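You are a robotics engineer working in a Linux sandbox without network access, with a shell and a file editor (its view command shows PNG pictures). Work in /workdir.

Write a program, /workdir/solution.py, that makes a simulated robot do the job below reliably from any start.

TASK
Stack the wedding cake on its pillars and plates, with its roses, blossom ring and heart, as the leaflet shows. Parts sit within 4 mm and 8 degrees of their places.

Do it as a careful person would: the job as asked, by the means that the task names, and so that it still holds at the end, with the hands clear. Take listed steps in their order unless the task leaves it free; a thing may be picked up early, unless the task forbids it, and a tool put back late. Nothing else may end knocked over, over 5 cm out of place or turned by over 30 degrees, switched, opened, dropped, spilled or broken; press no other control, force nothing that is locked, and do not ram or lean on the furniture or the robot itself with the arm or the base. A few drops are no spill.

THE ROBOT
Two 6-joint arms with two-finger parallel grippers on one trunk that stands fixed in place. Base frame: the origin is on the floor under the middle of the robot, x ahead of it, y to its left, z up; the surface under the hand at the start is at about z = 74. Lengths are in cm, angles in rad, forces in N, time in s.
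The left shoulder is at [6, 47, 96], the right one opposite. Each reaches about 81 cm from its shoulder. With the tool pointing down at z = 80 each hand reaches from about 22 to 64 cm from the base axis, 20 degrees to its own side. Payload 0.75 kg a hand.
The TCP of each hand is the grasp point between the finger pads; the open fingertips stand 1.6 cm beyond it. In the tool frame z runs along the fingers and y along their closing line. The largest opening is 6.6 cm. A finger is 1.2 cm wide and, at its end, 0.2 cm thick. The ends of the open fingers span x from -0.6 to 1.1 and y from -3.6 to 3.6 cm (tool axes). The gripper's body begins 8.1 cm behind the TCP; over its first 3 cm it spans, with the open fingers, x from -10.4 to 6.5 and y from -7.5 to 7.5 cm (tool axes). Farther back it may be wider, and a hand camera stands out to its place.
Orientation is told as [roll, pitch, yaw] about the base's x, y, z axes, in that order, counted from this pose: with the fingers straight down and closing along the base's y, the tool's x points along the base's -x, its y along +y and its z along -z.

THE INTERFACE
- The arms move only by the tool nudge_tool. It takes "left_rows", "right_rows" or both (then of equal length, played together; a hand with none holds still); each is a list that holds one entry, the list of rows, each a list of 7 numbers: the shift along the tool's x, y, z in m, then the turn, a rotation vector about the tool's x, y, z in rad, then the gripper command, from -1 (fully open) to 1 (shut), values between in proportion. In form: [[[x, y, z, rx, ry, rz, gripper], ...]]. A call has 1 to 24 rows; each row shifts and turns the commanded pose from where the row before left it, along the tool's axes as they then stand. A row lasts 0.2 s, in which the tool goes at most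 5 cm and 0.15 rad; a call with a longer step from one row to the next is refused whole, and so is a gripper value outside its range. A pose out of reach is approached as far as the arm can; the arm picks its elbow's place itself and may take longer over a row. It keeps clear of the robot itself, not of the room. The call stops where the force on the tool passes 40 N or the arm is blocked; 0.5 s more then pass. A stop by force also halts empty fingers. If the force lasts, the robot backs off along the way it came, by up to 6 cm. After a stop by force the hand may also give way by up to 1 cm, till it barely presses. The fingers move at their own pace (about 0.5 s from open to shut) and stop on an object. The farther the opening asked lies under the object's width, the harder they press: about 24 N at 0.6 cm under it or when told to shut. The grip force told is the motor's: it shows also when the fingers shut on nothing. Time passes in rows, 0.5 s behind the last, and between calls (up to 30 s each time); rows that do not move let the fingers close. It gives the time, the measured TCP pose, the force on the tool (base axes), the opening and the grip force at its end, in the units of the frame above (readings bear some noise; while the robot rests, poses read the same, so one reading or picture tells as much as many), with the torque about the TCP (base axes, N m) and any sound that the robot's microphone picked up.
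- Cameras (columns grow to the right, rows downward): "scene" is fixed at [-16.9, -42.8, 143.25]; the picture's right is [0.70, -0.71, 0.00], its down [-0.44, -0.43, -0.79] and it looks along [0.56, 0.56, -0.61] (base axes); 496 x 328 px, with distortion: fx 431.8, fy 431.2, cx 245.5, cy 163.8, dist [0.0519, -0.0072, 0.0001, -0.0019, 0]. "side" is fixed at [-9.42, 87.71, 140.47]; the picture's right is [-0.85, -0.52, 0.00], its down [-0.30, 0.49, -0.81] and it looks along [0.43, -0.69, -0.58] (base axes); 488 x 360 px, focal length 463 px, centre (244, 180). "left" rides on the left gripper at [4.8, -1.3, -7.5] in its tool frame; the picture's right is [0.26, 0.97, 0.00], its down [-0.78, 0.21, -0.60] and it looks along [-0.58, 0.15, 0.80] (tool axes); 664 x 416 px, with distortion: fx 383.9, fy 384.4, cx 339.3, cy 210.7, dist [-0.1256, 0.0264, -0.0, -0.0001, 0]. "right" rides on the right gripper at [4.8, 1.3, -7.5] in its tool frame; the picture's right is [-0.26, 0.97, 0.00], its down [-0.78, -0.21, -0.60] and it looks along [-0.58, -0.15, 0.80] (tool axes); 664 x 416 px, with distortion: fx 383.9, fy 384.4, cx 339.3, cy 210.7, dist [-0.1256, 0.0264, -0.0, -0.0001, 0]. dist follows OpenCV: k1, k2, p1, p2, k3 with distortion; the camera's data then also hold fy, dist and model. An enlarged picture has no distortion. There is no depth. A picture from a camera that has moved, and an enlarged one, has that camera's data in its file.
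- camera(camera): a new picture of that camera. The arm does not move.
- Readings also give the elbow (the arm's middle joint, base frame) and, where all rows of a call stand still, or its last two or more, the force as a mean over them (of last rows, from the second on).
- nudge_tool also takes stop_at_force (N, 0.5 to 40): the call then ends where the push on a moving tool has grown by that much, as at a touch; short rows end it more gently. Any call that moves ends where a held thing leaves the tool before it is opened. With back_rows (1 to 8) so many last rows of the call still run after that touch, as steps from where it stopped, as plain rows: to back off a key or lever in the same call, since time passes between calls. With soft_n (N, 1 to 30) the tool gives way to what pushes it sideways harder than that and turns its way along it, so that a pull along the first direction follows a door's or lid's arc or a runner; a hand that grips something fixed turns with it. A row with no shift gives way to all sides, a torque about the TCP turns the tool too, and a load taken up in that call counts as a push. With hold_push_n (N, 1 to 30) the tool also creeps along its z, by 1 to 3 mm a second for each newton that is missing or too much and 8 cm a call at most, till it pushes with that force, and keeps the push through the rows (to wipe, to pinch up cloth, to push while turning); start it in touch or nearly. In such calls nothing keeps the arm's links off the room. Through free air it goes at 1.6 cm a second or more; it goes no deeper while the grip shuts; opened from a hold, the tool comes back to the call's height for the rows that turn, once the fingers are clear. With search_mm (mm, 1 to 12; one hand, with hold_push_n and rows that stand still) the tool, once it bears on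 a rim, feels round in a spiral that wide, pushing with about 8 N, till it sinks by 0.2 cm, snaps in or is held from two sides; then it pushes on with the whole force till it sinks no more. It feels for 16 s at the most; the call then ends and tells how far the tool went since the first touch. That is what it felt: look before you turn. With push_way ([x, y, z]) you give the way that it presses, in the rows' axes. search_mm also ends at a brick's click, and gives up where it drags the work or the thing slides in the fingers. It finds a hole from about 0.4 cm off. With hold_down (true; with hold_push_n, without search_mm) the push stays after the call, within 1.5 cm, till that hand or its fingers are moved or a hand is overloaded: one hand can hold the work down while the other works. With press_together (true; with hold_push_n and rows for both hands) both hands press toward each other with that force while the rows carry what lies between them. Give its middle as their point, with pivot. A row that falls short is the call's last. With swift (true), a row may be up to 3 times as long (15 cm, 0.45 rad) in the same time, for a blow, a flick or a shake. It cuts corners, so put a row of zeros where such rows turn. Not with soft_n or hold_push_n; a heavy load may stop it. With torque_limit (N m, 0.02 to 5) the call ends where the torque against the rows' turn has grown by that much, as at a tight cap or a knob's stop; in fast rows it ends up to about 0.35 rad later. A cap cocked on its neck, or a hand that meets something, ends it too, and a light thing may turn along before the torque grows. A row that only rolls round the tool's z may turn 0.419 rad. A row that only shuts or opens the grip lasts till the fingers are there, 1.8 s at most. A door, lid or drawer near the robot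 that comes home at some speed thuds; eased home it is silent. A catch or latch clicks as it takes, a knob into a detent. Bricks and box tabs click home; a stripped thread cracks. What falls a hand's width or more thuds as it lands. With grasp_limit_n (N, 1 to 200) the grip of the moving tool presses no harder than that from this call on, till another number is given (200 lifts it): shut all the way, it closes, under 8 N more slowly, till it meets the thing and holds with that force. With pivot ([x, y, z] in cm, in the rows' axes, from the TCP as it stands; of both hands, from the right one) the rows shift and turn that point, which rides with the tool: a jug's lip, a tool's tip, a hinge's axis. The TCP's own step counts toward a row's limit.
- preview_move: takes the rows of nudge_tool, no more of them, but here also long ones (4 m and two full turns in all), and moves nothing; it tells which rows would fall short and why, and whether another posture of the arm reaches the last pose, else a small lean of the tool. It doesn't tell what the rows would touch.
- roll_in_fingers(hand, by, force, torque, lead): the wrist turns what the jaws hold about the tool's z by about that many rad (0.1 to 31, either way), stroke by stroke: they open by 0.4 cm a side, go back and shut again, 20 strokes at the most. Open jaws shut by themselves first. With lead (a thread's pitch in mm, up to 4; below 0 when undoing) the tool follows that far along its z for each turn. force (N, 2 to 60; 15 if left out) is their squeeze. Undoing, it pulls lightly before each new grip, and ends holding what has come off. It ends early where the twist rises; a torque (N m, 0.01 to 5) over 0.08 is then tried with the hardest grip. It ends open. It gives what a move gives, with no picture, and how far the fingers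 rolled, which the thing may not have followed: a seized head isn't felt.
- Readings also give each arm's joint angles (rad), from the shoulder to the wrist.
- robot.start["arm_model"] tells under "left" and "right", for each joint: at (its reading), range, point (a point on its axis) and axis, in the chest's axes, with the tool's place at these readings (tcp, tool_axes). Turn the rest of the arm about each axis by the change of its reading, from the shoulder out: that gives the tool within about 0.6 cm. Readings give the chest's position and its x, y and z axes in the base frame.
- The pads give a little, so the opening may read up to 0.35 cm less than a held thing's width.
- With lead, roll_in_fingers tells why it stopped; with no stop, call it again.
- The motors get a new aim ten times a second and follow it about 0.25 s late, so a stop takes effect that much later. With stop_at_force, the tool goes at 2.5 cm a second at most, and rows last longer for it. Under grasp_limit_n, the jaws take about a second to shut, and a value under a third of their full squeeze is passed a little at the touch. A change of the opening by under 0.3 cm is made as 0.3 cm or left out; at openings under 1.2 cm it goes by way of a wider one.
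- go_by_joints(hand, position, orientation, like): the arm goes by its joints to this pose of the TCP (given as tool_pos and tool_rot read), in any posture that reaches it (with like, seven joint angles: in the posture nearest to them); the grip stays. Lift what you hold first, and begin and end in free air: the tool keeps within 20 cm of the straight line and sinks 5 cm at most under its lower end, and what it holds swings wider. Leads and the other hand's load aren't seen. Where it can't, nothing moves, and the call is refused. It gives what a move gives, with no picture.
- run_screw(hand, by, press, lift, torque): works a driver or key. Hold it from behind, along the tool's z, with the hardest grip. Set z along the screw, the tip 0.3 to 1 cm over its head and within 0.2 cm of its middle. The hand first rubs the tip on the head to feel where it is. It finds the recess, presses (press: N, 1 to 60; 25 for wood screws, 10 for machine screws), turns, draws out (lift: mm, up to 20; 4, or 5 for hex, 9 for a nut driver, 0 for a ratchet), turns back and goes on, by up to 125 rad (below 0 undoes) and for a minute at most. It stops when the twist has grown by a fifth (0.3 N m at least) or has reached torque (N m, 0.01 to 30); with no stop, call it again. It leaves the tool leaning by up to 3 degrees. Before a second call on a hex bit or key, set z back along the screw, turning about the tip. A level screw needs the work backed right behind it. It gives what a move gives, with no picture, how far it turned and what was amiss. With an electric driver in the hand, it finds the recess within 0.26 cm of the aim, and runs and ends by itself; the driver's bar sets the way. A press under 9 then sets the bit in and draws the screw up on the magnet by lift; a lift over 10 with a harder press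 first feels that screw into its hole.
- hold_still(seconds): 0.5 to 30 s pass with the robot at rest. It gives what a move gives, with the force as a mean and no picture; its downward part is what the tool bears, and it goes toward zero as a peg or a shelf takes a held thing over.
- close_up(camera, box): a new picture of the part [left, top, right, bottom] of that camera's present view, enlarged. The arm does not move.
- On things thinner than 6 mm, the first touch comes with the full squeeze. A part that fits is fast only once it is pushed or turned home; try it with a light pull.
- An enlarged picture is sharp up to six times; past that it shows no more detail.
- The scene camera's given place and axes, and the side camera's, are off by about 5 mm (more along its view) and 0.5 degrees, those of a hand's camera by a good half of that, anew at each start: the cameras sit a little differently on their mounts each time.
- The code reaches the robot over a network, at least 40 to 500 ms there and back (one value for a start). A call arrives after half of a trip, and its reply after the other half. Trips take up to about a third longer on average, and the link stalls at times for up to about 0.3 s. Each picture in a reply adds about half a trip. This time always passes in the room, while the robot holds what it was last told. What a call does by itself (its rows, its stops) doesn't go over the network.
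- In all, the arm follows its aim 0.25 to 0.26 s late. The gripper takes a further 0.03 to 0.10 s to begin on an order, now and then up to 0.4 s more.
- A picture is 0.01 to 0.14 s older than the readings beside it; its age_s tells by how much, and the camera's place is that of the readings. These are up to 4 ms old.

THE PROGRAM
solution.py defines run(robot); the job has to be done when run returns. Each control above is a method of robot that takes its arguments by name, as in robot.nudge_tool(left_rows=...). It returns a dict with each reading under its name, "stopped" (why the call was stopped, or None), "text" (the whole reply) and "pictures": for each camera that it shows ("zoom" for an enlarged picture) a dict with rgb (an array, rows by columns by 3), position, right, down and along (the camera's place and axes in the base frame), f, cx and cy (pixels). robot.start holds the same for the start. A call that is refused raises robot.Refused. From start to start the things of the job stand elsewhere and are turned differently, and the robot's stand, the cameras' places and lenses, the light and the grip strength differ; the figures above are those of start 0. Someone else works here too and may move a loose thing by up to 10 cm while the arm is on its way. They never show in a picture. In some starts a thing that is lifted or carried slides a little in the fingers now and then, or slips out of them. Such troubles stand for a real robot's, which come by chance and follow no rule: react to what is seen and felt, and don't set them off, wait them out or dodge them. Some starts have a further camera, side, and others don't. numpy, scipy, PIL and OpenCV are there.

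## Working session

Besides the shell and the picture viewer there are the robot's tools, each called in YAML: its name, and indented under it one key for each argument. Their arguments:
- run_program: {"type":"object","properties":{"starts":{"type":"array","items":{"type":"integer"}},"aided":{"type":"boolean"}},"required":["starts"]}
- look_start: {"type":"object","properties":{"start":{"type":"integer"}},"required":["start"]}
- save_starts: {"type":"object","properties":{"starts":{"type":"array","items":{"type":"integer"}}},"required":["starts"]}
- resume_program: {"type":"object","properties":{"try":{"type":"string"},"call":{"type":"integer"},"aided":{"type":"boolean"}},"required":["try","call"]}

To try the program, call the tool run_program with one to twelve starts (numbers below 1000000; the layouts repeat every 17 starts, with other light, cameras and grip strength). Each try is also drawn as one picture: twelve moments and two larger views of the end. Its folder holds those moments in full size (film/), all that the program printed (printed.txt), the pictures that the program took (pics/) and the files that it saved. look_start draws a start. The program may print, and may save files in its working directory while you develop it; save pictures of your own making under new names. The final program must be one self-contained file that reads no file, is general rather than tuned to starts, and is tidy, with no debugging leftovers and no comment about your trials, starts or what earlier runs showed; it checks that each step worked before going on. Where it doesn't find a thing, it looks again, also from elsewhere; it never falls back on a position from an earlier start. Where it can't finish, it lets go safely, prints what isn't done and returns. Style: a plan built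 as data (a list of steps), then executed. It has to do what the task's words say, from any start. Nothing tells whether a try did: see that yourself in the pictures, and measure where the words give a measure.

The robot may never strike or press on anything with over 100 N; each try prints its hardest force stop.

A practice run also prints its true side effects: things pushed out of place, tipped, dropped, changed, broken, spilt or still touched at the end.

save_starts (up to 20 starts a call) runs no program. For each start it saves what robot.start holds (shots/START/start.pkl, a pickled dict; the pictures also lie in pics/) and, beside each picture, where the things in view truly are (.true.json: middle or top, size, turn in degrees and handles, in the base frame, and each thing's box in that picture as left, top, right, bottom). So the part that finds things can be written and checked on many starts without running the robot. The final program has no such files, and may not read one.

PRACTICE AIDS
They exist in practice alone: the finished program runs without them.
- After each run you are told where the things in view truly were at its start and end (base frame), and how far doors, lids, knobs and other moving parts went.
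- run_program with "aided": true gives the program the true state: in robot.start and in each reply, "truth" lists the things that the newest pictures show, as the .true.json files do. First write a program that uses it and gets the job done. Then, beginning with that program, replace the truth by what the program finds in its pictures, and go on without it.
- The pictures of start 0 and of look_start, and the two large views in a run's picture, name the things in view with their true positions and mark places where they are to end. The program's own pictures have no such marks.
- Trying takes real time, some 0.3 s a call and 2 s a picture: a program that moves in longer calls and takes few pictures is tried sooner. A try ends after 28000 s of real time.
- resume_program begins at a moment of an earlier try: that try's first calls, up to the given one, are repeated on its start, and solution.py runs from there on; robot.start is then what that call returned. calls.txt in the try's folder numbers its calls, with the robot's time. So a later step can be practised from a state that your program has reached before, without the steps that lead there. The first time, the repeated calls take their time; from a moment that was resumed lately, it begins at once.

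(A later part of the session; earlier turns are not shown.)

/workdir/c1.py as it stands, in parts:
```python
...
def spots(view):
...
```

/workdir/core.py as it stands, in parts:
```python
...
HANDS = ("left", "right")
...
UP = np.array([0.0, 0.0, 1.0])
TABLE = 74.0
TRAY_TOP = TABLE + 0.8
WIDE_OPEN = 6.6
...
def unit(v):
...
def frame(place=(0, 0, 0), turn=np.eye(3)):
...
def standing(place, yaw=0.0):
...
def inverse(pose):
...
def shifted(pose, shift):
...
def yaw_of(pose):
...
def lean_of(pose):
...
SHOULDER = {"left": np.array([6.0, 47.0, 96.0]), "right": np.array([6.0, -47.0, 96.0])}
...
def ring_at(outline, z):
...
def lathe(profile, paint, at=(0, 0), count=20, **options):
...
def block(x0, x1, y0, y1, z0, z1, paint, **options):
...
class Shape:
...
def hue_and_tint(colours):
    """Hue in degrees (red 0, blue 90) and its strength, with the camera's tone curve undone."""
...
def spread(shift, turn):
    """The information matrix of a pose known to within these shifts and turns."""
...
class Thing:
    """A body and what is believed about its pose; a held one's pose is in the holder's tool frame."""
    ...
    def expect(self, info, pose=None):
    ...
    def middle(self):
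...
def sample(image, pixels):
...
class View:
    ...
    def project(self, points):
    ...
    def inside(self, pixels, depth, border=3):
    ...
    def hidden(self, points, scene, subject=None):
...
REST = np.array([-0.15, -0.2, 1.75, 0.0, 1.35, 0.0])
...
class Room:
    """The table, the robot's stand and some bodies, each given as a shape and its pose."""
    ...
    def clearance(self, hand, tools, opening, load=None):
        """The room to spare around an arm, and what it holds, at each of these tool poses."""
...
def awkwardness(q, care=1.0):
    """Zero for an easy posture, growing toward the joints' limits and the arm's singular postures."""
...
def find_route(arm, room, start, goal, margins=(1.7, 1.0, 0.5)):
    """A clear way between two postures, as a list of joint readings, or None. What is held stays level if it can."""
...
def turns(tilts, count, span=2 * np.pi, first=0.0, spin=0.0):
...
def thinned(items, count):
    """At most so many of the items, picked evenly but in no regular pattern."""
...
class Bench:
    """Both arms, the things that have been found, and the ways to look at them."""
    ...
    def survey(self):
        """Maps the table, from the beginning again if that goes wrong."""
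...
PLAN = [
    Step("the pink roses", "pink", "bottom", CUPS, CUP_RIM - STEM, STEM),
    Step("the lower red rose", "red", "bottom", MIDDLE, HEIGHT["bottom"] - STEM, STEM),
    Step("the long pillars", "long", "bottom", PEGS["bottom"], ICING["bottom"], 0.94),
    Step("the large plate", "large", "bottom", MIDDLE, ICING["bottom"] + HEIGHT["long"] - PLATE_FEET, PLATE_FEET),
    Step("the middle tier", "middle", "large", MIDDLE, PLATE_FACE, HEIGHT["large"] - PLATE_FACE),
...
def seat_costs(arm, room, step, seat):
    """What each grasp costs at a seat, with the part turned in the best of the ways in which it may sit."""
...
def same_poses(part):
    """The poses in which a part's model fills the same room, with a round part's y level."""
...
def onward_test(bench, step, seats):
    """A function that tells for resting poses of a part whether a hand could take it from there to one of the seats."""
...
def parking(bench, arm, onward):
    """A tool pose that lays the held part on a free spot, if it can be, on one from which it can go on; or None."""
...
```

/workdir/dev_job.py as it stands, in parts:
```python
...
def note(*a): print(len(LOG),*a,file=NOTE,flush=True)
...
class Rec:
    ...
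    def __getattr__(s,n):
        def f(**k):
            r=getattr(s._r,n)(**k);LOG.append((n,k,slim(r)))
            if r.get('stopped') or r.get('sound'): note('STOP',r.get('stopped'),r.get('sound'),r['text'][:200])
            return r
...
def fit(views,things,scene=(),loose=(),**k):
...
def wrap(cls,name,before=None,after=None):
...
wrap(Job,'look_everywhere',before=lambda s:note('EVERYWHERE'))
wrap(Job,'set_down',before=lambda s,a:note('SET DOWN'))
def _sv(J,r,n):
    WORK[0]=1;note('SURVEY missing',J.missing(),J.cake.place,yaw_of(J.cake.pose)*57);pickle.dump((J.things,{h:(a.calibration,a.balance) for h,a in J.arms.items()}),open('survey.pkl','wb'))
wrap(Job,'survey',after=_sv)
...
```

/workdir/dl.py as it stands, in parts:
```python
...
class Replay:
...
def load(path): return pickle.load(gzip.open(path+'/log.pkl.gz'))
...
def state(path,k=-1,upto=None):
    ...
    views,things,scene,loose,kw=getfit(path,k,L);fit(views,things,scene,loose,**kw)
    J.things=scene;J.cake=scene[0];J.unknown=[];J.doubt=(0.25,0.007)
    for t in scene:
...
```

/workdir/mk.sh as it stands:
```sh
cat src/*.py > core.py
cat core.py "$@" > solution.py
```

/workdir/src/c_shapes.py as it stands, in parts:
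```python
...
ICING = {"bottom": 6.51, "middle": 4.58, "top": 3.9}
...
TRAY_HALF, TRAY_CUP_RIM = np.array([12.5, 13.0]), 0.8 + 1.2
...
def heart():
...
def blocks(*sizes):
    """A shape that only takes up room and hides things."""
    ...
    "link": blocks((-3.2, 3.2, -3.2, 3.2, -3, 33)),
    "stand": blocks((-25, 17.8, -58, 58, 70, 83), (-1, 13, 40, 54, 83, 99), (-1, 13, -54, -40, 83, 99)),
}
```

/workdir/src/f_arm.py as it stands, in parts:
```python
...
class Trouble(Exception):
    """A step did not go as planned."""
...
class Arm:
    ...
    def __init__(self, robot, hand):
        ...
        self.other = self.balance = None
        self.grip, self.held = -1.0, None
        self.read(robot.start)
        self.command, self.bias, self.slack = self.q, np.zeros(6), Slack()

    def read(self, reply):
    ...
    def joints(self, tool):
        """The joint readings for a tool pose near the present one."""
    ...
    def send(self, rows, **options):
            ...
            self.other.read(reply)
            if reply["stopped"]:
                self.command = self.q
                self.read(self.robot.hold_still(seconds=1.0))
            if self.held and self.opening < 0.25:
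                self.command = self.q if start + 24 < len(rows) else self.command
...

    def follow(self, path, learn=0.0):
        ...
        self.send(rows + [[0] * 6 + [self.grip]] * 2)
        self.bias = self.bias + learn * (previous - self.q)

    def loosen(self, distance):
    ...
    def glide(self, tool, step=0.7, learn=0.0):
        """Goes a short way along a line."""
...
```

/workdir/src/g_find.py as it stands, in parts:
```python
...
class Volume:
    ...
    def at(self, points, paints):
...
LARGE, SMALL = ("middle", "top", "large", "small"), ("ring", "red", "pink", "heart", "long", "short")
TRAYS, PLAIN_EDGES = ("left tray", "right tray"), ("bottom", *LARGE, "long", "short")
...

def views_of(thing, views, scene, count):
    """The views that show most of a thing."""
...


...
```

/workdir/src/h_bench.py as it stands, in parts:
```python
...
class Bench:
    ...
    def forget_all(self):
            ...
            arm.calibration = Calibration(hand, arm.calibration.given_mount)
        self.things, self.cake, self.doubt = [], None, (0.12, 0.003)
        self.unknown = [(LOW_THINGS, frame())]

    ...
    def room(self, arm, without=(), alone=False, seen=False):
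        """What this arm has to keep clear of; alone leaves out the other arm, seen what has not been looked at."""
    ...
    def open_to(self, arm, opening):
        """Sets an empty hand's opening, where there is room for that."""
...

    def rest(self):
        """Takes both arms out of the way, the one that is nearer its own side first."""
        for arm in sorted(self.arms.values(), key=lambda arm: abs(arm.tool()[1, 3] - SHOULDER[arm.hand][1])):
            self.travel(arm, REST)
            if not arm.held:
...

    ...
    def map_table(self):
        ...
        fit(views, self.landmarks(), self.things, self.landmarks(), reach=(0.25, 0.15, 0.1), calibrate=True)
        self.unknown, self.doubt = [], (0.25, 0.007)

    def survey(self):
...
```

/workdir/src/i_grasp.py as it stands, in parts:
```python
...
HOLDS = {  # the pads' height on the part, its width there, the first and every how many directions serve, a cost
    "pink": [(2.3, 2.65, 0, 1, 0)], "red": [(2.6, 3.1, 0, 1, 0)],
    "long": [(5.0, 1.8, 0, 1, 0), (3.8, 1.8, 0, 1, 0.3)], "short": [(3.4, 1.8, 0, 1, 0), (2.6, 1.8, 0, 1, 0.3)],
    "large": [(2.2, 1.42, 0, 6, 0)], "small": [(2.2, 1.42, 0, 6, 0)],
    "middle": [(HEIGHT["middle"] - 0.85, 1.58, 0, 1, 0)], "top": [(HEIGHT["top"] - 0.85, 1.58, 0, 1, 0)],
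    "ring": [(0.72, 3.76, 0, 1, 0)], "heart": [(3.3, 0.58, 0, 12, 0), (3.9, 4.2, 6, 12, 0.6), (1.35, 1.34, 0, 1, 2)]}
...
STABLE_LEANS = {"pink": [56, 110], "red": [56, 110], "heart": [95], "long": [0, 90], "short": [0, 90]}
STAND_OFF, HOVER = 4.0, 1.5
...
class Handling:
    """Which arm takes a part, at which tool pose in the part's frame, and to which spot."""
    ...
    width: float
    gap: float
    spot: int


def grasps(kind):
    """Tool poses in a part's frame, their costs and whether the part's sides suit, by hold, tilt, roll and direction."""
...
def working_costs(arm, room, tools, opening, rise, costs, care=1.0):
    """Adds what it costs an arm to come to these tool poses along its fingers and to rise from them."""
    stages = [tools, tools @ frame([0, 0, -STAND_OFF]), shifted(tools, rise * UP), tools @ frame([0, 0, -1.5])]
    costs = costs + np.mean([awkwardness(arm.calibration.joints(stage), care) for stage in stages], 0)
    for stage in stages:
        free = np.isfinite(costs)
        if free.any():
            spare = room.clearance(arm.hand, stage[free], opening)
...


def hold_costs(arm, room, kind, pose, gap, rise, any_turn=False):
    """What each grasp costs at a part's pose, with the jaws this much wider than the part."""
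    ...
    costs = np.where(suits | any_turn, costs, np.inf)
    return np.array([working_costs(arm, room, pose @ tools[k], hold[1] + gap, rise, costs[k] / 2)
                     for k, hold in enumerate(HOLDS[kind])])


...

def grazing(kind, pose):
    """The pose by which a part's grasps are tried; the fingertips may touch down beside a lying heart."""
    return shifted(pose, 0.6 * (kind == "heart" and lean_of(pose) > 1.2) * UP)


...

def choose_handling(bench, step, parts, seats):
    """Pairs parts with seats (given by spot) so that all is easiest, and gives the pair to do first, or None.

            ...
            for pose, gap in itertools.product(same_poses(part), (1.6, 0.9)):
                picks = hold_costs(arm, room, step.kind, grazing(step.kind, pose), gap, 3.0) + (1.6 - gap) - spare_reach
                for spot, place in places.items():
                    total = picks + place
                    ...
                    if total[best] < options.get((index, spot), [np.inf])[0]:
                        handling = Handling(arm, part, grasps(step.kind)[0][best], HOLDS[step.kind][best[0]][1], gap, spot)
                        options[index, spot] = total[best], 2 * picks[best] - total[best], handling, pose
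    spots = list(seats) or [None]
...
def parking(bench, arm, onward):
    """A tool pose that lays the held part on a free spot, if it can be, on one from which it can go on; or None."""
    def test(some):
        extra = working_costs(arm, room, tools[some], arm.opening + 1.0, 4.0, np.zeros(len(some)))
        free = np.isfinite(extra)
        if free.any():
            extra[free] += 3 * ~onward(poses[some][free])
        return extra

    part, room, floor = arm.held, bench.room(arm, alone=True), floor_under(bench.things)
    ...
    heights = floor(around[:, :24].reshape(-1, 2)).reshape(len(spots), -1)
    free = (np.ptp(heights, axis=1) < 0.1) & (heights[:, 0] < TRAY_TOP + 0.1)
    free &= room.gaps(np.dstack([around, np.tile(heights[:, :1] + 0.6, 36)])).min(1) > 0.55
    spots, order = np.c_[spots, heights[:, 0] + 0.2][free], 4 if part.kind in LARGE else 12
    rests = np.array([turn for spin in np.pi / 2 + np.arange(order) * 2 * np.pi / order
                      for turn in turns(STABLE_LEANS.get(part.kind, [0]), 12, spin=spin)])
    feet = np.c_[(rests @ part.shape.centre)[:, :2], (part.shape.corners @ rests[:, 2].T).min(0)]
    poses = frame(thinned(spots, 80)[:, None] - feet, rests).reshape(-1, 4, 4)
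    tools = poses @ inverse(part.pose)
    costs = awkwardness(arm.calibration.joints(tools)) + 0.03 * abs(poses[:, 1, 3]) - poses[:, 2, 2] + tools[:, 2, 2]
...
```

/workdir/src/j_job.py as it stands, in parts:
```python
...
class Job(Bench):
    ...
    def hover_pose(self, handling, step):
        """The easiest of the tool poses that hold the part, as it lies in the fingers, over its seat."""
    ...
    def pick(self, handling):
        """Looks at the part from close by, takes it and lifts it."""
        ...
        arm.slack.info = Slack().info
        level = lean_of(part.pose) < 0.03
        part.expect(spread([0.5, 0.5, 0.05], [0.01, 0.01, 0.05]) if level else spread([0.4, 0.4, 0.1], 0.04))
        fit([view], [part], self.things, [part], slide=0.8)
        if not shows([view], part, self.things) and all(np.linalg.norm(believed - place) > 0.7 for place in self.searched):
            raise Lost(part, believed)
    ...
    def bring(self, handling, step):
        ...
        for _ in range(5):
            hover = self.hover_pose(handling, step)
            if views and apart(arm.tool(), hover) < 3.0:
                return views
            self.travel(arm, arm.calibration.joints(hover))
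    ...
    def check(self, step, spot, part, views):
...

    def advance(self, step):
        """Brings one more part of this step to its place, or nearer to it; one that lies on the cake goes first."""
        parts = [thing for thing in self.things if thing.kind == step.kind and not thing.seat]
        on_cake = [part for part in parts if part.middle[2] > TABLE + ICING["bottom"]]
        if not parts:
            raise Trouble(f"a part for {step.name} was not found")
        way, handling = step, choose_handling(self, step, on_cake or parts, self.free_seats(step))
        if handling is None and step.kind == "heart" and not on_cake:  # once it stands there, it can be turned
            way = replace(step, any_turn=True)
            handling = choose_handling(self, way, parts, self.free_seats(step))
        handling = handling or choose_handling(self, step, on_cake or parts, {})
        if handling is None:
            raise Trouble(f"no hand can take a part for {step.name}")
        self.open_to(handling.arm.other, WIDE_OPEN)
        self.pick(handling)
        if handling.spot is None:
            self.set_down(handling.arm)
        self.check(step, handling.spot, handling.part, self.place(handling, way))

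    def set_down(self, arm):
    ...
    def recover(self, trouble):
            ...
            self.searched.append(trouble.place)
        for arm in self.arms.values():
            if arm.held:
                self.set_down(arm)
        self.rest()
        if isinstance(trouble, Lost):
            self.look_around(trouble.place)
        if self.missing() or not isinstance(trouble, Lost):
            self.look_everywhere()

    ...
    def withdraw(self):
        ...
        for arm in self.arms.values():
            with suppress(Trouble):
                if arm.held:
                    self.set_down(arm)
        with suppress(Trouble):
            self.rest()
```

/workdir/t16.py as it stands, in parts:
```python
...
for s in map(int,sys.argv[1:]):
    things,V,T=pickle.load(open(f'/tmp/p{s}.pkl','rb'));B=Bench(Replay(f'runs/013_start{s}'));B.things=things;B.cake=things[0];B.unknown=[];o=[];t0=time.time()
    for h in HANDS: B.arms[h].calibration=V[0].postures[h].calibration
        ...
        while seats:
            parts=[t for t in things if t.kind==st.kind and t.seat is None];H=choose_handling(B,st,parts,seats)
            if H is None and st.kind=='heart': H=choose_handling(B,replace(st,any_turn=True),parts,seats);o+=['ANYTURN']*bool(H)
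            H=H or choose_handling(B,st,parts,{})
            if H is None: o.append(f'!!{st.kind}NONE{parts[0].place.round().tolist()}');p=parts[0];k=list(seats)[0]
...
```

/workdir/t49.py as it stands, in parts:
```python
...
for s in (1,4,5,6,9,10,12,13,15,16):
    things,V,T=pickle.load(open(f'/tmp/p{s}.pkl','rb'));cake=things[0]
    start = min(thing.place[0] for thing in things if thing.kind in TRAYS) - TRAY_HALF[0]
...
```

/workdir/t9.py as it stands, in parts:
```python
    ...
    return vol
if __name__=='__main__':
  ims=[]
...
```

```bash
cd /workdir; cat sub.py; cat > /tmp/e.py <<'EOF'
from sub import sub
sub('src/c_shapes.py',('''    "stand": blocks((-25, 17.8, -58, 58, 70, 83), (-1, 13, 40, 54, 83, 99), (-1, 13, -54, -40, 83, 99)),
''','''    "stand": Shape([block(-25, 18.1, -62, 62, 70, 83, "dark", weight=0, step=100),
                    *(lathe([(9.7, 83), (9.7, 93), (7, 100)], "dark", at[:2], 12, weight=0) for at in SHOULDER.values())]),
'''))
sub('src/f_arm.py',('''        self.grip, self.held = -1.0, None
''','''        self.grip, self.held, self.shunned = -1.0, None, []
'''),('''            if reply["stopped"]:
                self.command = self.q
                self.read(self.robot.hold_still(seconds=1.0))
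''','''            short = next((text for name, text in reply.items() if "out of reach" in name), None)
            if reply["stopped"]:
                self.command = self.q
                self.read(self.robot.hold_still(seconds=1.0))
            elif short:
                self.command = self.q + self.bias
'''),('''            if reply["stopped"]:
                raise Trouble(f"the {self.hand} arm was stopped: {reply['stopped']}")
''','''            if reply["stopped"] or short:
                raise Trouble(f"the {self.hand} arm did not get there ({reply['stopped'] or short})")
'''),('''        self.bias = self.bias + learn * (previous - self.q)
''','''        self.bias = (self.bias + learn * (previous - self.q).clip(-0.02, 0.02)).clip(-0.05, 0.05)
'''))
sub('src/g_find.py',('''def views_of(''','''def table_edge(views, things):
    """How near to the robot the views show the table's wood to reach, in front of the trays."""
    start = min(thing.place[0] for thing in things if thing.kind in TRAYS) - TRAY_HALF[0]
    x, y = np.meshgrid(start - np.arange(1, 11), things[0].place[1] + np.arange(-30, 31, 2))
    points, wood, seen = ring_at(np.c_[x.ravel(), y.ravel()], TABLE), 0, 0
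    for view in views:
        pixels, depth = view.project(points)
        shown = view.inside(pixels, depth) & ~view.hidden(points, [*things, Thing("stand", frame())])
        hue, tint = hue_and_tint(sample(view.image, pixels))
        wood += (shown & (abs(hue + 40) < 22) & (tint > 0.2)).reshape(x.shape).sum(0)
        seen += shown.reshape(x.shape).sum(0)
    return start - np.r_[wood > 0.85 * seen + 3, False].argmin()


def views_of('''))
sub('src/h_bench.py',('''        self.things, self.cake, self.doubt = [], None, (0.12, 0.003)
''','''        self.things, self.cake, self.edge, self.doubt = [], None, None, (0.12, 0.003)
'''),('''        self.unknown, self.doubt = [], (0.25, 0.007)
''','''        self.unknown, self.edge, self.doubt = [], table_edge(views, self.things), (0.25, 0.007)
'''),('''    def rest(self):
        """Takes both arms out of the way, the one that is nearer its own side first."""
        for arm in sorted(self.arms.values(), key=lambda arm: abs(arm.tool()[1, 3] - SHOULDER[arm.hand][1])):
''','''    def back_out(self, arm):
        """Takes a hand that has no clear way to its rest a little way off, in the direction that has most room."""
        if find_route(arm, self.room(arm, alone=True), arm.q, REST) is None:
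            tool = arm.tool()
            back, outward = -tool[:3, 2], unit((tool[:3, 3] - SHOULDER[arm.hand]) * [1, 1, 0])
            ways = unit(np.array([UP, back, UP + back, UP + outward, UP - outward, 2 * UP - [1, 0, 0]]))
            paths = frame(tool[:3, 3] + ways[:, None] * np.arange(1.0, 9)[:, None], tool[:3, :3])
            spare = self.room(arm, seen=True).clearance(arm.hand, paths, arm.opening, arm.held)
            reached = np.isfinite(awkwardness(arm.calibration.joints(paths), care=0.3)).cumprod(1)
            best = (reached * (spare + 1)).sum(1).argmax()
            arm.glide(paths[best, max(reached[best].sum() - 1, 0)])

    def rest(self):
        """Takes both arms out of the way, the one that is nearer its own side first."""
        for arm in sorted(self.arms.values(), key=lambda arm: abs(arm.tool()[1, 3] - SHOULDER[arm.hand][1])):
'''))
sub('src/i_grasp.py',('''    gap: float
    spot: int
''','''    gap: float
    spot: int
    aim: np.ndarray  # the tool pose that is being worked toward
'''),('''    costs = costs + np.mean([awkwardness(arm.calibration.joints(stage), care) for stage in stages], 0)
''','''    costs = costs + np.mean([awkwardness(arm.calibration.joints(stage), care) for stage in stages], 0)
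    for tool in arm.shunned:
        costs += np.exp(-(((tools - tool) * [1.3, 1.3, 1.3, 0.25]) ** 2).sum((-1, -2)))
'''),('''def hold_costs(arm, room, kind, pose, gap, rise, any_turn=False):''','''def hold_costs(arm, room, kind, pose, gap, rise, any_turn=False, care=1.0):'''),
('''hold[1] + gap, rise, costs[k] / 2)''','''hold[1] + gap, rise, costs[k] / 2, care)'''),
('''def grazing(kind, pose):
    """The pose by which a part's grasps are tried; the fingertips may touch down beside a lying heart."""
    return shifted(pose, 0.6 * (kind == "heart" and lean_of(pose) > 1.2) * UP)
''','''def grazing(kind, pose, care=1.0):
    """The pose by which a part's grasps are tried; the fingertips may touch down beside a lying heart, or at need."""
    return shifted(pose, 0.6 * ((kind == "heart" and lean_of(pose) > 1.2) + 1 - care) * UP)
'''),('''def choose_handling(bench, step, parts, seats):''','''def choose_handling(bench, step, parts, seats, care):'''),
('''                picks = hold_costs(arm, room, step.kind, grazing(step.kind, pose), gap, 3.0) + (1.6 - gap) - spare_reach
''','''                picks = hold_costs(arm, room, step.kind, grazing(step.kind, pose, care), gap, 3.0, care=care)
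                picks += 1.6 - gap - spare_reach
'''),('''                        handling = Handling(arm, part, grasps(step.kind)[0][best], HOLDS[step.kind][best[0]][1], gap, spot)
''','''                        grasp, width = grasps(step.kind)[0][best], HOLDS[step.kind][best[0]][1]
                        handling = Handling(arm, part, grasp, width, gap, spot, pose @ grasp)
'''),('''    free = (np.ptp(heights, axis=1) < 0.1) & (heights[:, 0] < TRAY_TOP + 0.1)
''','''    free = (np.ptp(heights, axis=1) < 0.1) & (heights[:, 0] < TRAY_TOP + 0.1)
    free &= spots[:, 0] > bench.edge + (radius if part.kind in LARGE else radius + 2.5)
'''))
sub('src/j_job.py',('''        level = lean_of(part.pose) < 0.03
        part.expect(spread([0.5, 0.5, 0.05], [0.01, 0.01, 0.05]) if level else spread([0.4, 0.4, 0.1], 0.04))
        fit([view], [part], self.things, [part], slide=0.8)
''','''        fit([view], [part], self.things, [part.expect(spread([0.5, 0.5, 0.05], [0.01, 0.01, 0.06]))], slide=0.8)
'''),('''            hover = self.hover_pose(handling, step)
''','''            hover = self.hover_pose(handling, step)
            handling.aim = shifted(hover, -(step.depth + HOVER) * UP)
'''),('''    def advance(self, step):
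        """Brings one more part of this step to its place, or nearer to it; one that lies on the cake goes first."""
        parts = [thing for thing in self.things if thing.kind == step.kind and not thing.seat]
        on_cake = [part for part in parts if part.middle[2] > TABLE + ICING["bottom"]]
        if not parts:
            raise Trouble(f"a part for {step.name} was not found")
        way, handling = step, choose_handling(self, step, on_cake or parts, self.free_seats(step))
        if handling is None and step.kind == "heart" and not on_cake:  # once it stands there, it can be turned
            way = replace(step, any_turn=True)
            handling = choose_handling(self, way, parts, self.free_seats(step))
        handling = handling or choose_handling(self, step, on_cake or parts, {})
        if handling is None:
            raise Trouble(f"no hand can take a part for {step.name}")
        self.open_to(handling.arm.other, WIDE_OPEN)
        self.pick(handling)
        if handling.spot is None:
            self.set_down(handling.arm)
        self.check(step, handling.spot, handling.part, self.place(handling, way))
''','''    def choose(self, step):
        """How the next part of a step is taken, and by which rule it is set in; one that lies on the cake goes first."""
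        parts = [thing for thing in self.things if thing.kind == step.kind and not thing.seat]
        on_cake = [part for part in parts if part.middle[2] > TABLE + ICING["bottom"]]
        if not parts:
            raise Trouble(f"a part for {step.name} was not found")
        ways = [(step, self.free_seats(step)), (step, {})]
        if step.kind == "heart" and not on_cake:  # once it stands in its socket, it can be turned
            ways.insert(1, (replace(step, any_turn=True), self.free_seats(step)))
        for care, (way, seats) in itertools.product((1.0, 0.5), ways):
            handling = choose_handling(self, way, on_cake or parts, seats, care)
            if handling:
                return handling, way
        raise Trouble(f"no hand can take a part for {step.name}")

    def advance(self, step):
        """Brings one more part of this step to its place, or nearer to it. A tool pose that fails is shunned."""
        handling, way = self.choose(step)
        try:
            self.open_to(handling.arm.other, WIDE_OPEN)
            self.pick(handling)
            if handling.spot is not None:
                return self.check(step, handling.spot, handling.part, self.place(handling, way))
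        except Trouble:
            handling.arm.shunned.append(handling.aim)
            raise
        self.set_down(handling.arm)
'''),('''        for arm in self.arms.values():
            if arm.held:
                self.set_down(arm)
        self.rest()
        if isinstance(trouble, Lost):
''','''        for arm in self.arms.values():
            self.back_out(arm)
        for arm in self.arms.values():
            if arm.held:
                self.set_down(arm)
        self.rest()
        if isinstance(trouble, Lost):
'''),('''            with suppress(Trouble):
                if arm.held:
''','''            with suppress(Trouble):
                self.back_out(arm)
                if arm.held:
'''))
sub('dev_job.py',("r.get('sound'): note('STOP',r.get('stopped'),r.get('sound'),r['text'][:200])","r.get('heard'): note('STOP',r.get('stopped'),r.get('heard'))"),
("wrap(Job,'set_down',","wrap(Job,'back_out',after=lambda s,r,n,a:n and note('BACKED OUT',a.hand))\nwrap(Job,'set_down',"),("J.cake.place,yaw_of(J.cake.pose)*57)","J.cake.place,yaw_of(J.cake.pose)*57,'edge',J.edge)"))
sub('t16.py',("B.unknown=[];","B.unknown=[];B.edge=table_edge(V,things);"),("parts,seats)\n","parts,seats,1)\n"),("parts,seats);o+=","parts,seats,1);o+="),("parts,{})","parts,{},1)"))
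sub('dl.py',("J.doubt=(0.25,0.007)","J.doubt=(0.25,0.007);J.edge=max(18,J.cake.place[0]-20)"))
EOF
PYTHONPATH=. python /tmp/e.py; sh mk.sh dev_job.py; cat > t43.py <<'EOF'
from dl import *
O=pickle.load(open('runs/021_start29/prev.pkl','rb'))
O=[o for o in O if ('body' in o[4] or 'every' in o[4]) and o[1][0,3]>21.5];bad=np.array(["body" in o[4] for o in O]);room=Room([])
c=np.array([room.clearance(o[0],o[1][None],3.0)[0] for o in O]);print(np.sort(c[bad]),(c[~bad]<0.04).sum(),len(O))
EOF
python t43.py; nproc; for s in 1 4 5 6 9; do python t16.py $s & done; wait;  for s in 10 12 13 15 16; do python t16.py $s & done; wait
```

```text
def sub(p,*pairs):
    s=open(p).read()
    for a,b in pairs:
        assert s.count(a)==1,(p,a,s.count(a));s=s.replace(a,b)
    open(p,'w').write(s)
[-2.35 -1.98 -1.95 -1.89 -1.37 -1.03 -0.97 -0.92 -0.86 -0.68 -0.53 -0.27 -0.17  0.22  0.37] 6 362
2
1 [38. 15.] 104s pinL30 pinL30 pinR30 pinL30 redR42 lonR30 lonL30 lonL30 lonL30 larR42 midL15 redL30 shoL30 shoL30 shoL30 shoR54 smaL15 topL66 rinL0 RELAY w1.3 heaR66 [([42, -10, 77], 95, False) 2.8s]
5 [33.  9.] 105s pinR30 pinL30 pinR30 pinL42 redR30 lonR30 lonR30 lonL30 lonL30 larR30 midL15 redL30 shoR30 shoL30 shoL30 shoR66^ smaL15 topR42 rinL0 heaL30
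6 [32. 10.] 107s pinL30 pinR30 pinR30 pinL30 redR30 lonL30 lonL30 lonR30 lonR30 larR30 midL15 redL30 shoL30 shoL30 shoR30 shoR30 smaL15 topR42 rinL0 heaL30
9 [37. 15.] 110s pinL30 pinL30 pinL30 pinR30 redR42 lonR30 lonL30 lonL30 lonL30 larR42 midL15 redL30 shoL30 shoR42 shoL30 shoL66 smaL15 RELAY w1.6 topR0 [([45, -9, 75], 0, True) 0.4s] rinL0 heaL30
4 [33. 10.] 111s pinR42 pinL30 pinR30 pinL30 redR30 lonL30 lonL30 lonR30 lonR78 larR30 midL15 redL30 shoL30 shoL30 shoR30 shoR30 smaL15 topR42 rinL0 heaL30
10 [41.  5.] 95s pinL30 pinR30 pinL30 pinR66 redR30 lonR30 lonL30 lonL30 lonR30 larR30 midL15 redL30 shoR30 shoL30 shoL30 shoR42 smaL15 topR42 rinL15 heaR42
13 [38.  5.] 97s pinL30 pinR30 pinR30 pinL30 redR30 lonR30 lonL30 lonL30 lonR66 larR30 midL15 redL30 shoL30 shoR30 shoL30 shoR30 smaL15 topR42 rinL15 heaR42
16 [39.  9.] 102s pinL30 pinR30 pinL30 pinR54 redR30 lonL30 lonL30 lonR30 lonR30 larR30 midL15 redL30 shoL30 shoL30 shoR30 shoR42 smaL15 topR54 rinL0 heaL30
15 [35.  5.] 102s pinR30 pinL30 pinR30 pinL30 redR42 lonL30 lonR30 lonL30 lonR30 larR15 midL15 redL30 shoR30 shoL30 shoR30 shoL66 smaL15 topR42 rinL0 heaL30
12 [33. 20.] 104s pinL30 pinL30 pinL30 pinL30 redR54 lonL30 lonL30 lonL30 lonL30 larL30 midL15 redL30 shoL30 shoL30 shoL30 shoL78 smaL15 topL42 rinL15^ heaL15
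```

```bash
cd /workdir; cat > t50.py <<'EOF'
from dl import *
s=1
things,V,T=pickle.load(open(f'/tmp/p{s}.pkl','rb'));B=Bench(Replay(f'runs/013_start{s}'));B.things=things;B.cake=things[0];B.unknown=[];B.edge=table_edge(V,things)
for h in HANDS: B.arms[h].calibration=V[0].postures[h].calibration
sup={'bottom':B.cake}
for st in PLAN[:-1]:
    for k,p in enumerate(st.spots):
        t=[t for t in things if t.kind==st.kind and t.seat is None][0];t.pose=sup[st.support].pose@frame([*p,st.height]);t.seat=1;sup[st.kind]=t
st=PLAN[-1];seat=sup['top'].pose@frame([0,0,st.height])@standing((0,0,0),np.pi/2);p=[t for t in things if t.kind=='heart'][0];print(p.pose)
if __name__=='__main__':
  for h,a in B.arms.items():
    room=B.room(a,alone=True);clear=B.room(a,without=[p],alone=True)
    for w in(st,replace(st,any_turn=True)):
        sc=seat_costs(a,clear,w,seat);print(h,w.any_turn,'seat',[(k,np.argwhere(np.isfinite(sc[k][...,[0,12,6,18][2*(k==1):][:2]])).tolist()) for k in(0,1)])
    for care in(1,0.5):
      for pose in same_poses(p):
        c=hold_costs(a,room,'heart',grazing('heart',pose,care),0.9,3.0,care=care);print(h,care,'pick',np.argwhere(np.isfinite(c)).tolist()[:12])
EOF
python t50.py
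```

```text
[[ 0.95  0.32 -0.01 42.41]
 [-0.03  0.03 -1.   -2.87]
 [-0.32  0.95  0.04 75.44]
 [ 0.    0.    0.    1.  ]]
left False seat [(0, [[0, 0, 0], [0, 0, 1], [1, 0, 0], [1, 0, 1], [1, 1, 0], [1, 1, 1], [2, 0, 0], [2, 0, 1], [2, 1, 0], [2, 1, 1], [3, 0, 0], [3, 0, 1], [3, 1, 0], [3, 1, 1], [4, 0, 0], [4, 0, 1], [4, 1, 0], [4, 1, 1], [5, 0, 0], [5, 0, 1], [5, 1, 0], [5, 1, 1], [6, 0, 0], [6, 0, 1], [6, 1, 0], [6, 1, 1], [7, 0, 0], [7, 0, 1], [7, 1, 0], [7, 1, 1]]), (1, [[0, 0, 0], [0, 0, 1], [1, 0, 0], [1, 0, 1], [1, 1, 0], [1, 1, 1], [2, 0, 0], [2, 0, 1], [2, 1, 0], [2, 1, 1], [3, 0, 0], [3, 0, 1], [3, 1, 0], [3, 1, 1], [4, 0, 0], [4, 0, 1], [4, 1, 0], [4, 1, 1], [5, 0, 0], [5, 0, 1], [5, 1, 0], [5, 1, 1], [6, 0, 0], [6, 0, 1], [6, 1, 0], [6, 1, 1], [7, 0, 0], [7, 0, 1], [7, 1, 0], [7, 1, 1]])]
left True seat [(0, [[0, 0, 0], [0, 0, 1], [1, 0, 0], [1, 0, 1], [1, 1, 0], [1, 1, 1], [2, 0, 0], [2, 0, 1], [2, 1, 0], [2, 1, 1], [3, 0, 0], [3, 0, 1], [3, 1, 0], [3, 1, 1], [4, 0, 0], [4, 0, 1], [4, 1, 0], [4, 1, 1], [5, 0, 0], [5, 0, 1], [5, 1, 0], [5, 1, 1], [6, 0, 0], [6, 0, 1], [6, 1, 0], [6, 1, 1], [7, 0, 0], [7, 0, 1], [7, 1, 0], [7, 1, 1]]), (1, [[0, 0, 0], [0, 0, 1], [1, 0, 0], [1, 0, 1], [1, 1, 0], [1, 1, 1], [2, 0, 0], [2, 0, 1], [2, 1, 0], [2, 1, 1], [3, 0, 0], [3, 0, 1], [3, 1, 0], [3, 1, 1], [4, 0, 0], [4, 0, 1], [4, 1, 0], [4, 1, 1], [5, 0, 0], [5, 0, 1], [5, 1, 0], [5, 1, 1], [6, 0, 0], [6, 0, 1], [6, 1, 0], [6, 1, 1], [7, 0, 0], [7, 0, 1], [7, 1, 0], [7, 1, 1]])]
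left 1 pick [[2, 7, 0, 21], [2, 7, 0, 22], [2, 7, 1, 21]]
left 1 pick [[2, 7, 0, 9], [2, 7, 0, 10], [2, 7, 1, 9]]
left 0.5 pick [[2, 7, 0, 21], [2, 7, 1, 20], [2, 7, 1, 21]]
left 0.5 pick [[2, 7, 0, 9], [2, 7, 1, 8], [2, 7, 1, 9]]
right False seat [(0, [[4, 1, 0], [4, 1, 1], [5, 0, 0], [5, 0, 1], [5, 1, 0], [5, 1, 1], [6, 0, 0], [6, 0, 1], [6, 1, 0], [6, 1, 1], [7, 0, 0], [7, 0, 1], [7, 1, 0], [7, 1, 1]]), (1, [])]
right True seat [(0, [[4, 0, 0], [4, 0, 1], [4, 1, 0], [4, 1, 1], [5, 0, 0], [5, 0, 1], [5, 1, 0], [5, 1, 1], [6, 0, 0], [6, 0, 1], [6, 1, 0], [6, 1, 1], [7, 0, 0], [7, 0, 1], [7, 1, 0], [7, 1, 1]]), (1, [[4, 0, 0], [4, 0, 1], [4, 1, 0], [4, 1, 1], [5, 0, 0], [5, 0, 1], [5, 1, 0], [5, 1, 1], [6, 0, 0], [6, 0, 1], [6, 1, 0], [6, 1, 1], [7, 0, 0], [7, 0, 1], [7, 1, 0], [7, 1, 1]])]
right 1 pick [[2, 3, 1, 18], [2, 3, 1, 19], [2, 4, 0, 18], [2, 4, 0, 19], [2, 4, 1, 17], [2, 4, 1, 18], [2, 4, 1, 19], [2, 4, 1, 20], [2, 5, 0, 18], [2, 5, 0, 19], [2, 5, 0, 20], [2, 5, 1, 18]]
right 1 pick [[2, 3, 1, 6], [2, 3, 1, 7], [2, 4, 0, 6], [2, 4, 0, 7], [2, 4, 1, 5], [2, 4, 1, 6], [2, 4, 1, 7], [2, 4, 1, 8], [2, 5, 0, 6], [2, 5, 0, 7], [2, 5, 0, 8], [2, 5, 1, 6]]
right 0.5 pick [[2, 2, 1, 19], [2, 3, 0, 18], [2, 3, 0, 19], [2, 3, 1, 17], [2, 3, 1, 18], [2, 3, 1, 19], [2, 3, 1, 20], [2, 4, 0, 17], [2, 4, 0, 18], [2, 4, 0, 19], [2, 4, 0, 20], [2, 4, 1, 17]]
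right 0.5 pick [[2, 2, 1, 7], [2, 3, 0, 6], [2, 3, 0, 7], [2, 3, 1, 5], [2, 3, 1, 6], [2, 3, 1, 7], [2, 3, 1, 8], [2, 4, 0, 5], [2, 4, 0, 6], [2, 4, 0, 7], [2, 4, 0, 8], [2, 4, 1, 5]]
```

```bash
cd /workdir; grep -n "PICK heart\|TROUBLE\|FOUND\|SET DOWN\|JAM\|NOT\|CHECK\|shut" runs/019_start1/notes.txt | sed -n '/PICK heart/,$p' | cut -c1-200 | head -40; python - <<'EOF'
from dl import *
for f in('019_start1','020_start18'):
    T,_=pickle.load(open(f'runs/{f}/survey.pkl','rb'))
    print([t.pose[:3] for t in T if t.kind=='heart'])
path='runs/020_start18';L=load(path)[0];_,cal=pickle.load(open(path+'/survey.pkl','rb'))
EOF
python t47.py runs/020_start18 heart 43.8,-3.5,73.5 1 75 >/dev/null
```

```text
423:738 PICK heart right [42.41 -2.85 75.31] lean 86 tilt 66  spot None gap 1.6
428:746   shut 1.24
430:747 SET DOWN
435:753 TROUBLE a part (heart) is not where it should be [ 36.86 -10.6   75.96]  ['execute', 'advance', 'set_down']
437:773 FOUND [('top', array([37.76, 14.98, 96.5 ]), 0), ('heart', array([ 37.07, -10.97,  75.69]), 98)] missing []
438:773 PICK heart right [ 37.07 -10.97  75.69] lean 99 tilt 90  spot None gap 1.6
443:780   shut 3.82
445:781 SET DOWN
450:787 TROUBLE a part (heart) is not where it should be [ 31.84 -10.71  75.73]  ['execute', 'advance', 'set_down']
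452:809 FOUND [('top', array([37.76, 14.98, 96.5 ]), 0), ('heart', array([31.52, -9.48, 75.61]), 95)] missing []
453:809 PICK heart right [31.52 -9.48 75.61] lean 95 tilt 90  spot None gap 1.6
458:819   shut 3.82
460:820 SET DOWN
465:826 TROUBLE a part (heart) is not where it should be [ 29.93 -10.44  75.8 ]  ['execute', 'advance', 'set_down']
467:867 FOUND [('top', array([37.76, 14.98, 96.5 ]), 0), ('heart', array([30.29, -9.29, 75.83]), 100)] missing []
468:867 PICK heart right [30.29 -9.29 75.83] lean 101 tilt 90  spot None gap 1.6
473:875   shut 3.8
475:876 SET DOWN
480:882 TROUBLE a part (heart) is not where it should be [ 31.82 -10.35  75.9 ]  ['execute', 'advance', 'set_down']
482:911 FOUND [('top', array([37.76, 14.98, 96.5 ]), 0), ('heart', array([31.57, -9.33, 75.77]), 98)] missing []
483:911 PICK heart right [31.57 -9.33 75.77] lean 98 tilt 54  spot None gap 1.6
485:914 TROUBLE a part (heart) is not where it should be [31.57 -9.33 75.77]  ['execute', 'advance', 'pick']
487:940 FOUND [('top', array([37.76, 14.98, 96.5 ]), 0), ('heart', array([31.57, -9.33, 75.52]), 95)] missing []
488:940 PICK heart right [31.57 -9.33 75.52] lean 95 tilt 90  spot None gap 1.6
493:949   shut 3.82
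495:950 SET DOWN
500:956 TROUBLE a part (heart) is not where it should be [ 29.72 -10.7   75.6 ]  ['execute', 'advance', 'set_down']
502:977 FOUND [('top', array([37.76, 14.98, 96.5 ]), 0), ('heart', array([30.25, -9.27, 75.55]), 93)] missing []
503:977 PICK heart right [30.25 -9.27 75.55] lean 94 tilt 90  spot None gap 1.6
508:987   shut 3.82
510:988 SET DOWN
515:994 TROUBLE a part (heart) is not where it should be [ 29.84 -10.33  75.91]  ['execute', 'advance', 'set_down']
517:1021 FOUND [('top', array([37.76, 14.98, 96.5 ]), 0), ('heart', array([29.27, -8.66, 75.73]), 93)] missing []
518:1021 PICK heart right [29.27 -8.66 75.73] lean 93 tilt 54  spot None gap 1.6
520:1024 TROUBLE a part (heart) is not where it should be [29.27 -8.66 75.73]  ['execute', 'advance', 'pick']
522:1052 FOUND [('top', array([37.76, 14.98, 96.5 ]), 0), ('heart', array([29.23, -8.74, 75.84]), 97)] missing []
523:1052 PICK heart right [29.23 -8.74 75.84] lean 97 tilt 78  spot None gap 1.6
528:1060   shut 3.84
530:1061 SET DOWN
535:1067 TROUBLE a part (heart) is not where it should be [ 28.47 -10.76  75.81]  ['execute', 'advance', 'set_down']
[array([[ 0.95,  0.31, -0.05, 42.41],
       [-0.06,  0.01, -1.  , -2.83],
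       [-0.31,  0.95,  0.03, 75.6 ]])]
[array([[ 0.93,  0.37, -0.06, 42.46],
       [-0.08,  0.05, -1.  , -2.94],
       [-0.37,  0.93,  0.08, 75.33]])]
```

View /workdir/view/a.png

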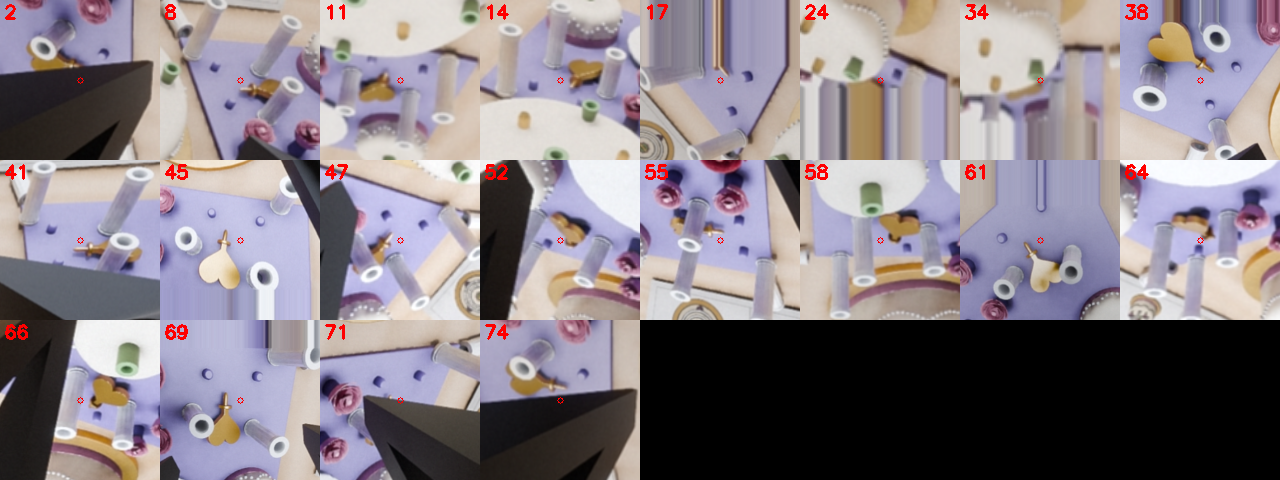

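```bash
cd /workdir; cat > t51.py <<'EOF'
from t50 import *
import core
seats={0:seat};H=choose_handling(B,st,[p],{},1);a=H.arm;p.pose=inverse(H.grasp);p.holder=a.hand;a.held=p;a.opening=H.width
on=onward_test(B,replace(st,any_turn=True),seats.values());N=[]
def on2(P):
    r=on(P);N.append((P,r));return r
for e in(B.edge,0):
    B.edge=e;N.clear();T=parking(B,a,on2);P=np.vstack([n[0] for n in N]);r=np.concatenate([n[1] for n in N]);print(e,(T@p.pose)[:3],len(P),r.sum())
print(np.unique(P[:,:2,3].round()//4*4,axis=0).tolist())
Q=np.array([frame([45,-20,75.6],t) for t in turns([95],12,spin=np.pi/2)]);print(on(Q))
pose=Q[9];c=hold_costs(a,B.room(a,alone=True),'heart',grazing('heart',pose),1.6,3.0);print(np.argwhere(np.isfinite(c[1])).tolist(),c[1][np.isfinite(c[1])])
EOF
python t51.py
```

```text
[[ 0.95  0.32 -0.01 42.41]
 [-0.03  0.03 -1.   -2.87]
 [-0.32  0.95  0.04 75.44]
 [ 0.    0.    0.    1.  ]]
18.819356506349934 [[  0.87   0.5   -0.    41.83]
 [  0.04  -0.08  -1.   -10.42]
 [ -0.5    0.86  -0.09  76.64]] 674 0
0 [[  0.87   0.5   -0.    33.83]
 [  0.04  -0.08  -1.   -10.42]
 [ -0.5    0.86  -0.09  76.64]] 671 0
[[20.0, -36.0], [20.0, -32.0], [24.0, -36.0], [24.0, -32.0], [24.0, -28.0], [24.0, -24.0], [24.0, -16.0], [24.0, 8.0], [28.0, -32.0], [28.0, -24.0], [28.0, -20.0], [28.0, -16.0], [28.0, -12.0], [32.0, -36.0], [32.0, -32.0], [32.0, -28.0], [32.0, -24.0], [32.0, -20.0], [32.0, -16.0], [32.0, -12.0], [36.0, -32.0], [36.0, -24.0], [36.0, -20.0], [36.0, -16.0], [36.0, -12.0], [40.0, -32.0], [40.0, -24.0], [40.0, -20.0], [40.0, -16.0], [40.0, -12.0], [44.0, -36.0], [44.0, -32.0], [44.0, -28.0], [44.0, -24.0], [44.0, -20.0], [44.0, -16.0], [44.0, -12.0], [48.0, -36.0], [48.0, -32.0], [48.0, -28.0], [48.0, -24.0], [48.0, -20.0], [48.0, -16.0], [48.0, -12.0], [52.0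, -32.0]]
[ True  True  True  True  True  True  True  True  True  True  True  True]
[[3, 1, 18], [4, 0, 18], [4, 1, 18], [5, 0, 18], [5, 1, 18], [6, 0, 18], [6, 1, 18], [7, 0, 18], [7, 1, 18], [8, 0, 18], [8, 1, 18]] [0.88 0.57 0.91 0.59 0.92 0.62 0.94 0.69 1.   1.28 1.59]
```

```bash
cd /workdir; cat > /tmp/e.py <<'EOF'
from sub import sub
sub('src/i_grasp.py',('''    def test(some):
        extra = working_costs(arm, room, tools[some], arm.opening + 1.0, 4.0, np.zeros(len(some)))
        free = np.isfinite(extra)
        if free.any():
            extra[free] += 3 * ~onward(poses[some][free])
        return extra
''','''    def laid(spins):
        rests = np.array([turn for spin in spins for turn in turns(STABLE_LEANS.get(part.kind, [0]), 12, spin=spin)])
        feet = np.c_[(rests @ part.shape.centre)[:, :2], (part.shape.corners @ rests[:, 2].T).min(0)]
        return frame(thinned(spots, 80)[:, None] - feet, rests).reshape(-1, 4, 4)

    def test(some):
        extra = working_costs(arm, room, tools[some], arm.opening + 1.0, 4.0, np.zeros(len(some)))
        free = np.isfinite(extra)
        if free.any():
            extra[free] += 3 * ~onward(settled[some][free])
        return extra
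'''),('''    rests = np.array([turn for spin in np.pi / 2 + np.arange(order) * 2 * np.pi / order
                      for turn in turns(STABLE_LEANS.get(part.kind, [0]), 12, spin=spin)])
    feet = np.c_[(rests @ part.shape.centre)[:, :2], (part.shape.corners @ rests[:, 2].T).min(0)]
    poses = frame(thinned(spots, 80)[:, None] - feet, rests).reshape(-1, 4, 4)
''','''    poses = laid(np.pi / 2 + np.arange(order) * 2 * np.pi / order)
    settled = laid([np.pi / 2] * order) if part.kind == "heart" else poses  # it falls flat
'''))
EOF
PYTHONPATH=. python /tmp/e.py; sh mk.sh dev_job.py; python t51.py | head -12 | cut -c1-200
```

```text
[[ 0.95  0.32 -0.01 42.41]
 [-0.03  0.03 -1.   -2.87]
 [-0.32  0.95  0.04 75.44]
 [ 0.    0.    0.    1.  ]]
18.819356506349934 [[  0.87   0.5   -0.    41.83]
 [  0.04  -0.08  -1.   -10.42]
 [ -0.5    0.86  -0.09  76.64]] 2 2
0 [[  0.87   0.5   -0.    33.83]
 [  0.04  -0.08  -1.   -10.42]
 [ -0.5    0.86  -0.09  76.64]] 4 3
[[24.0, 8.0], [32.0, -12.0], [44.0, -12.0]]
[ True  True  True  True  True  True  True  True  True  True  True  True]
```

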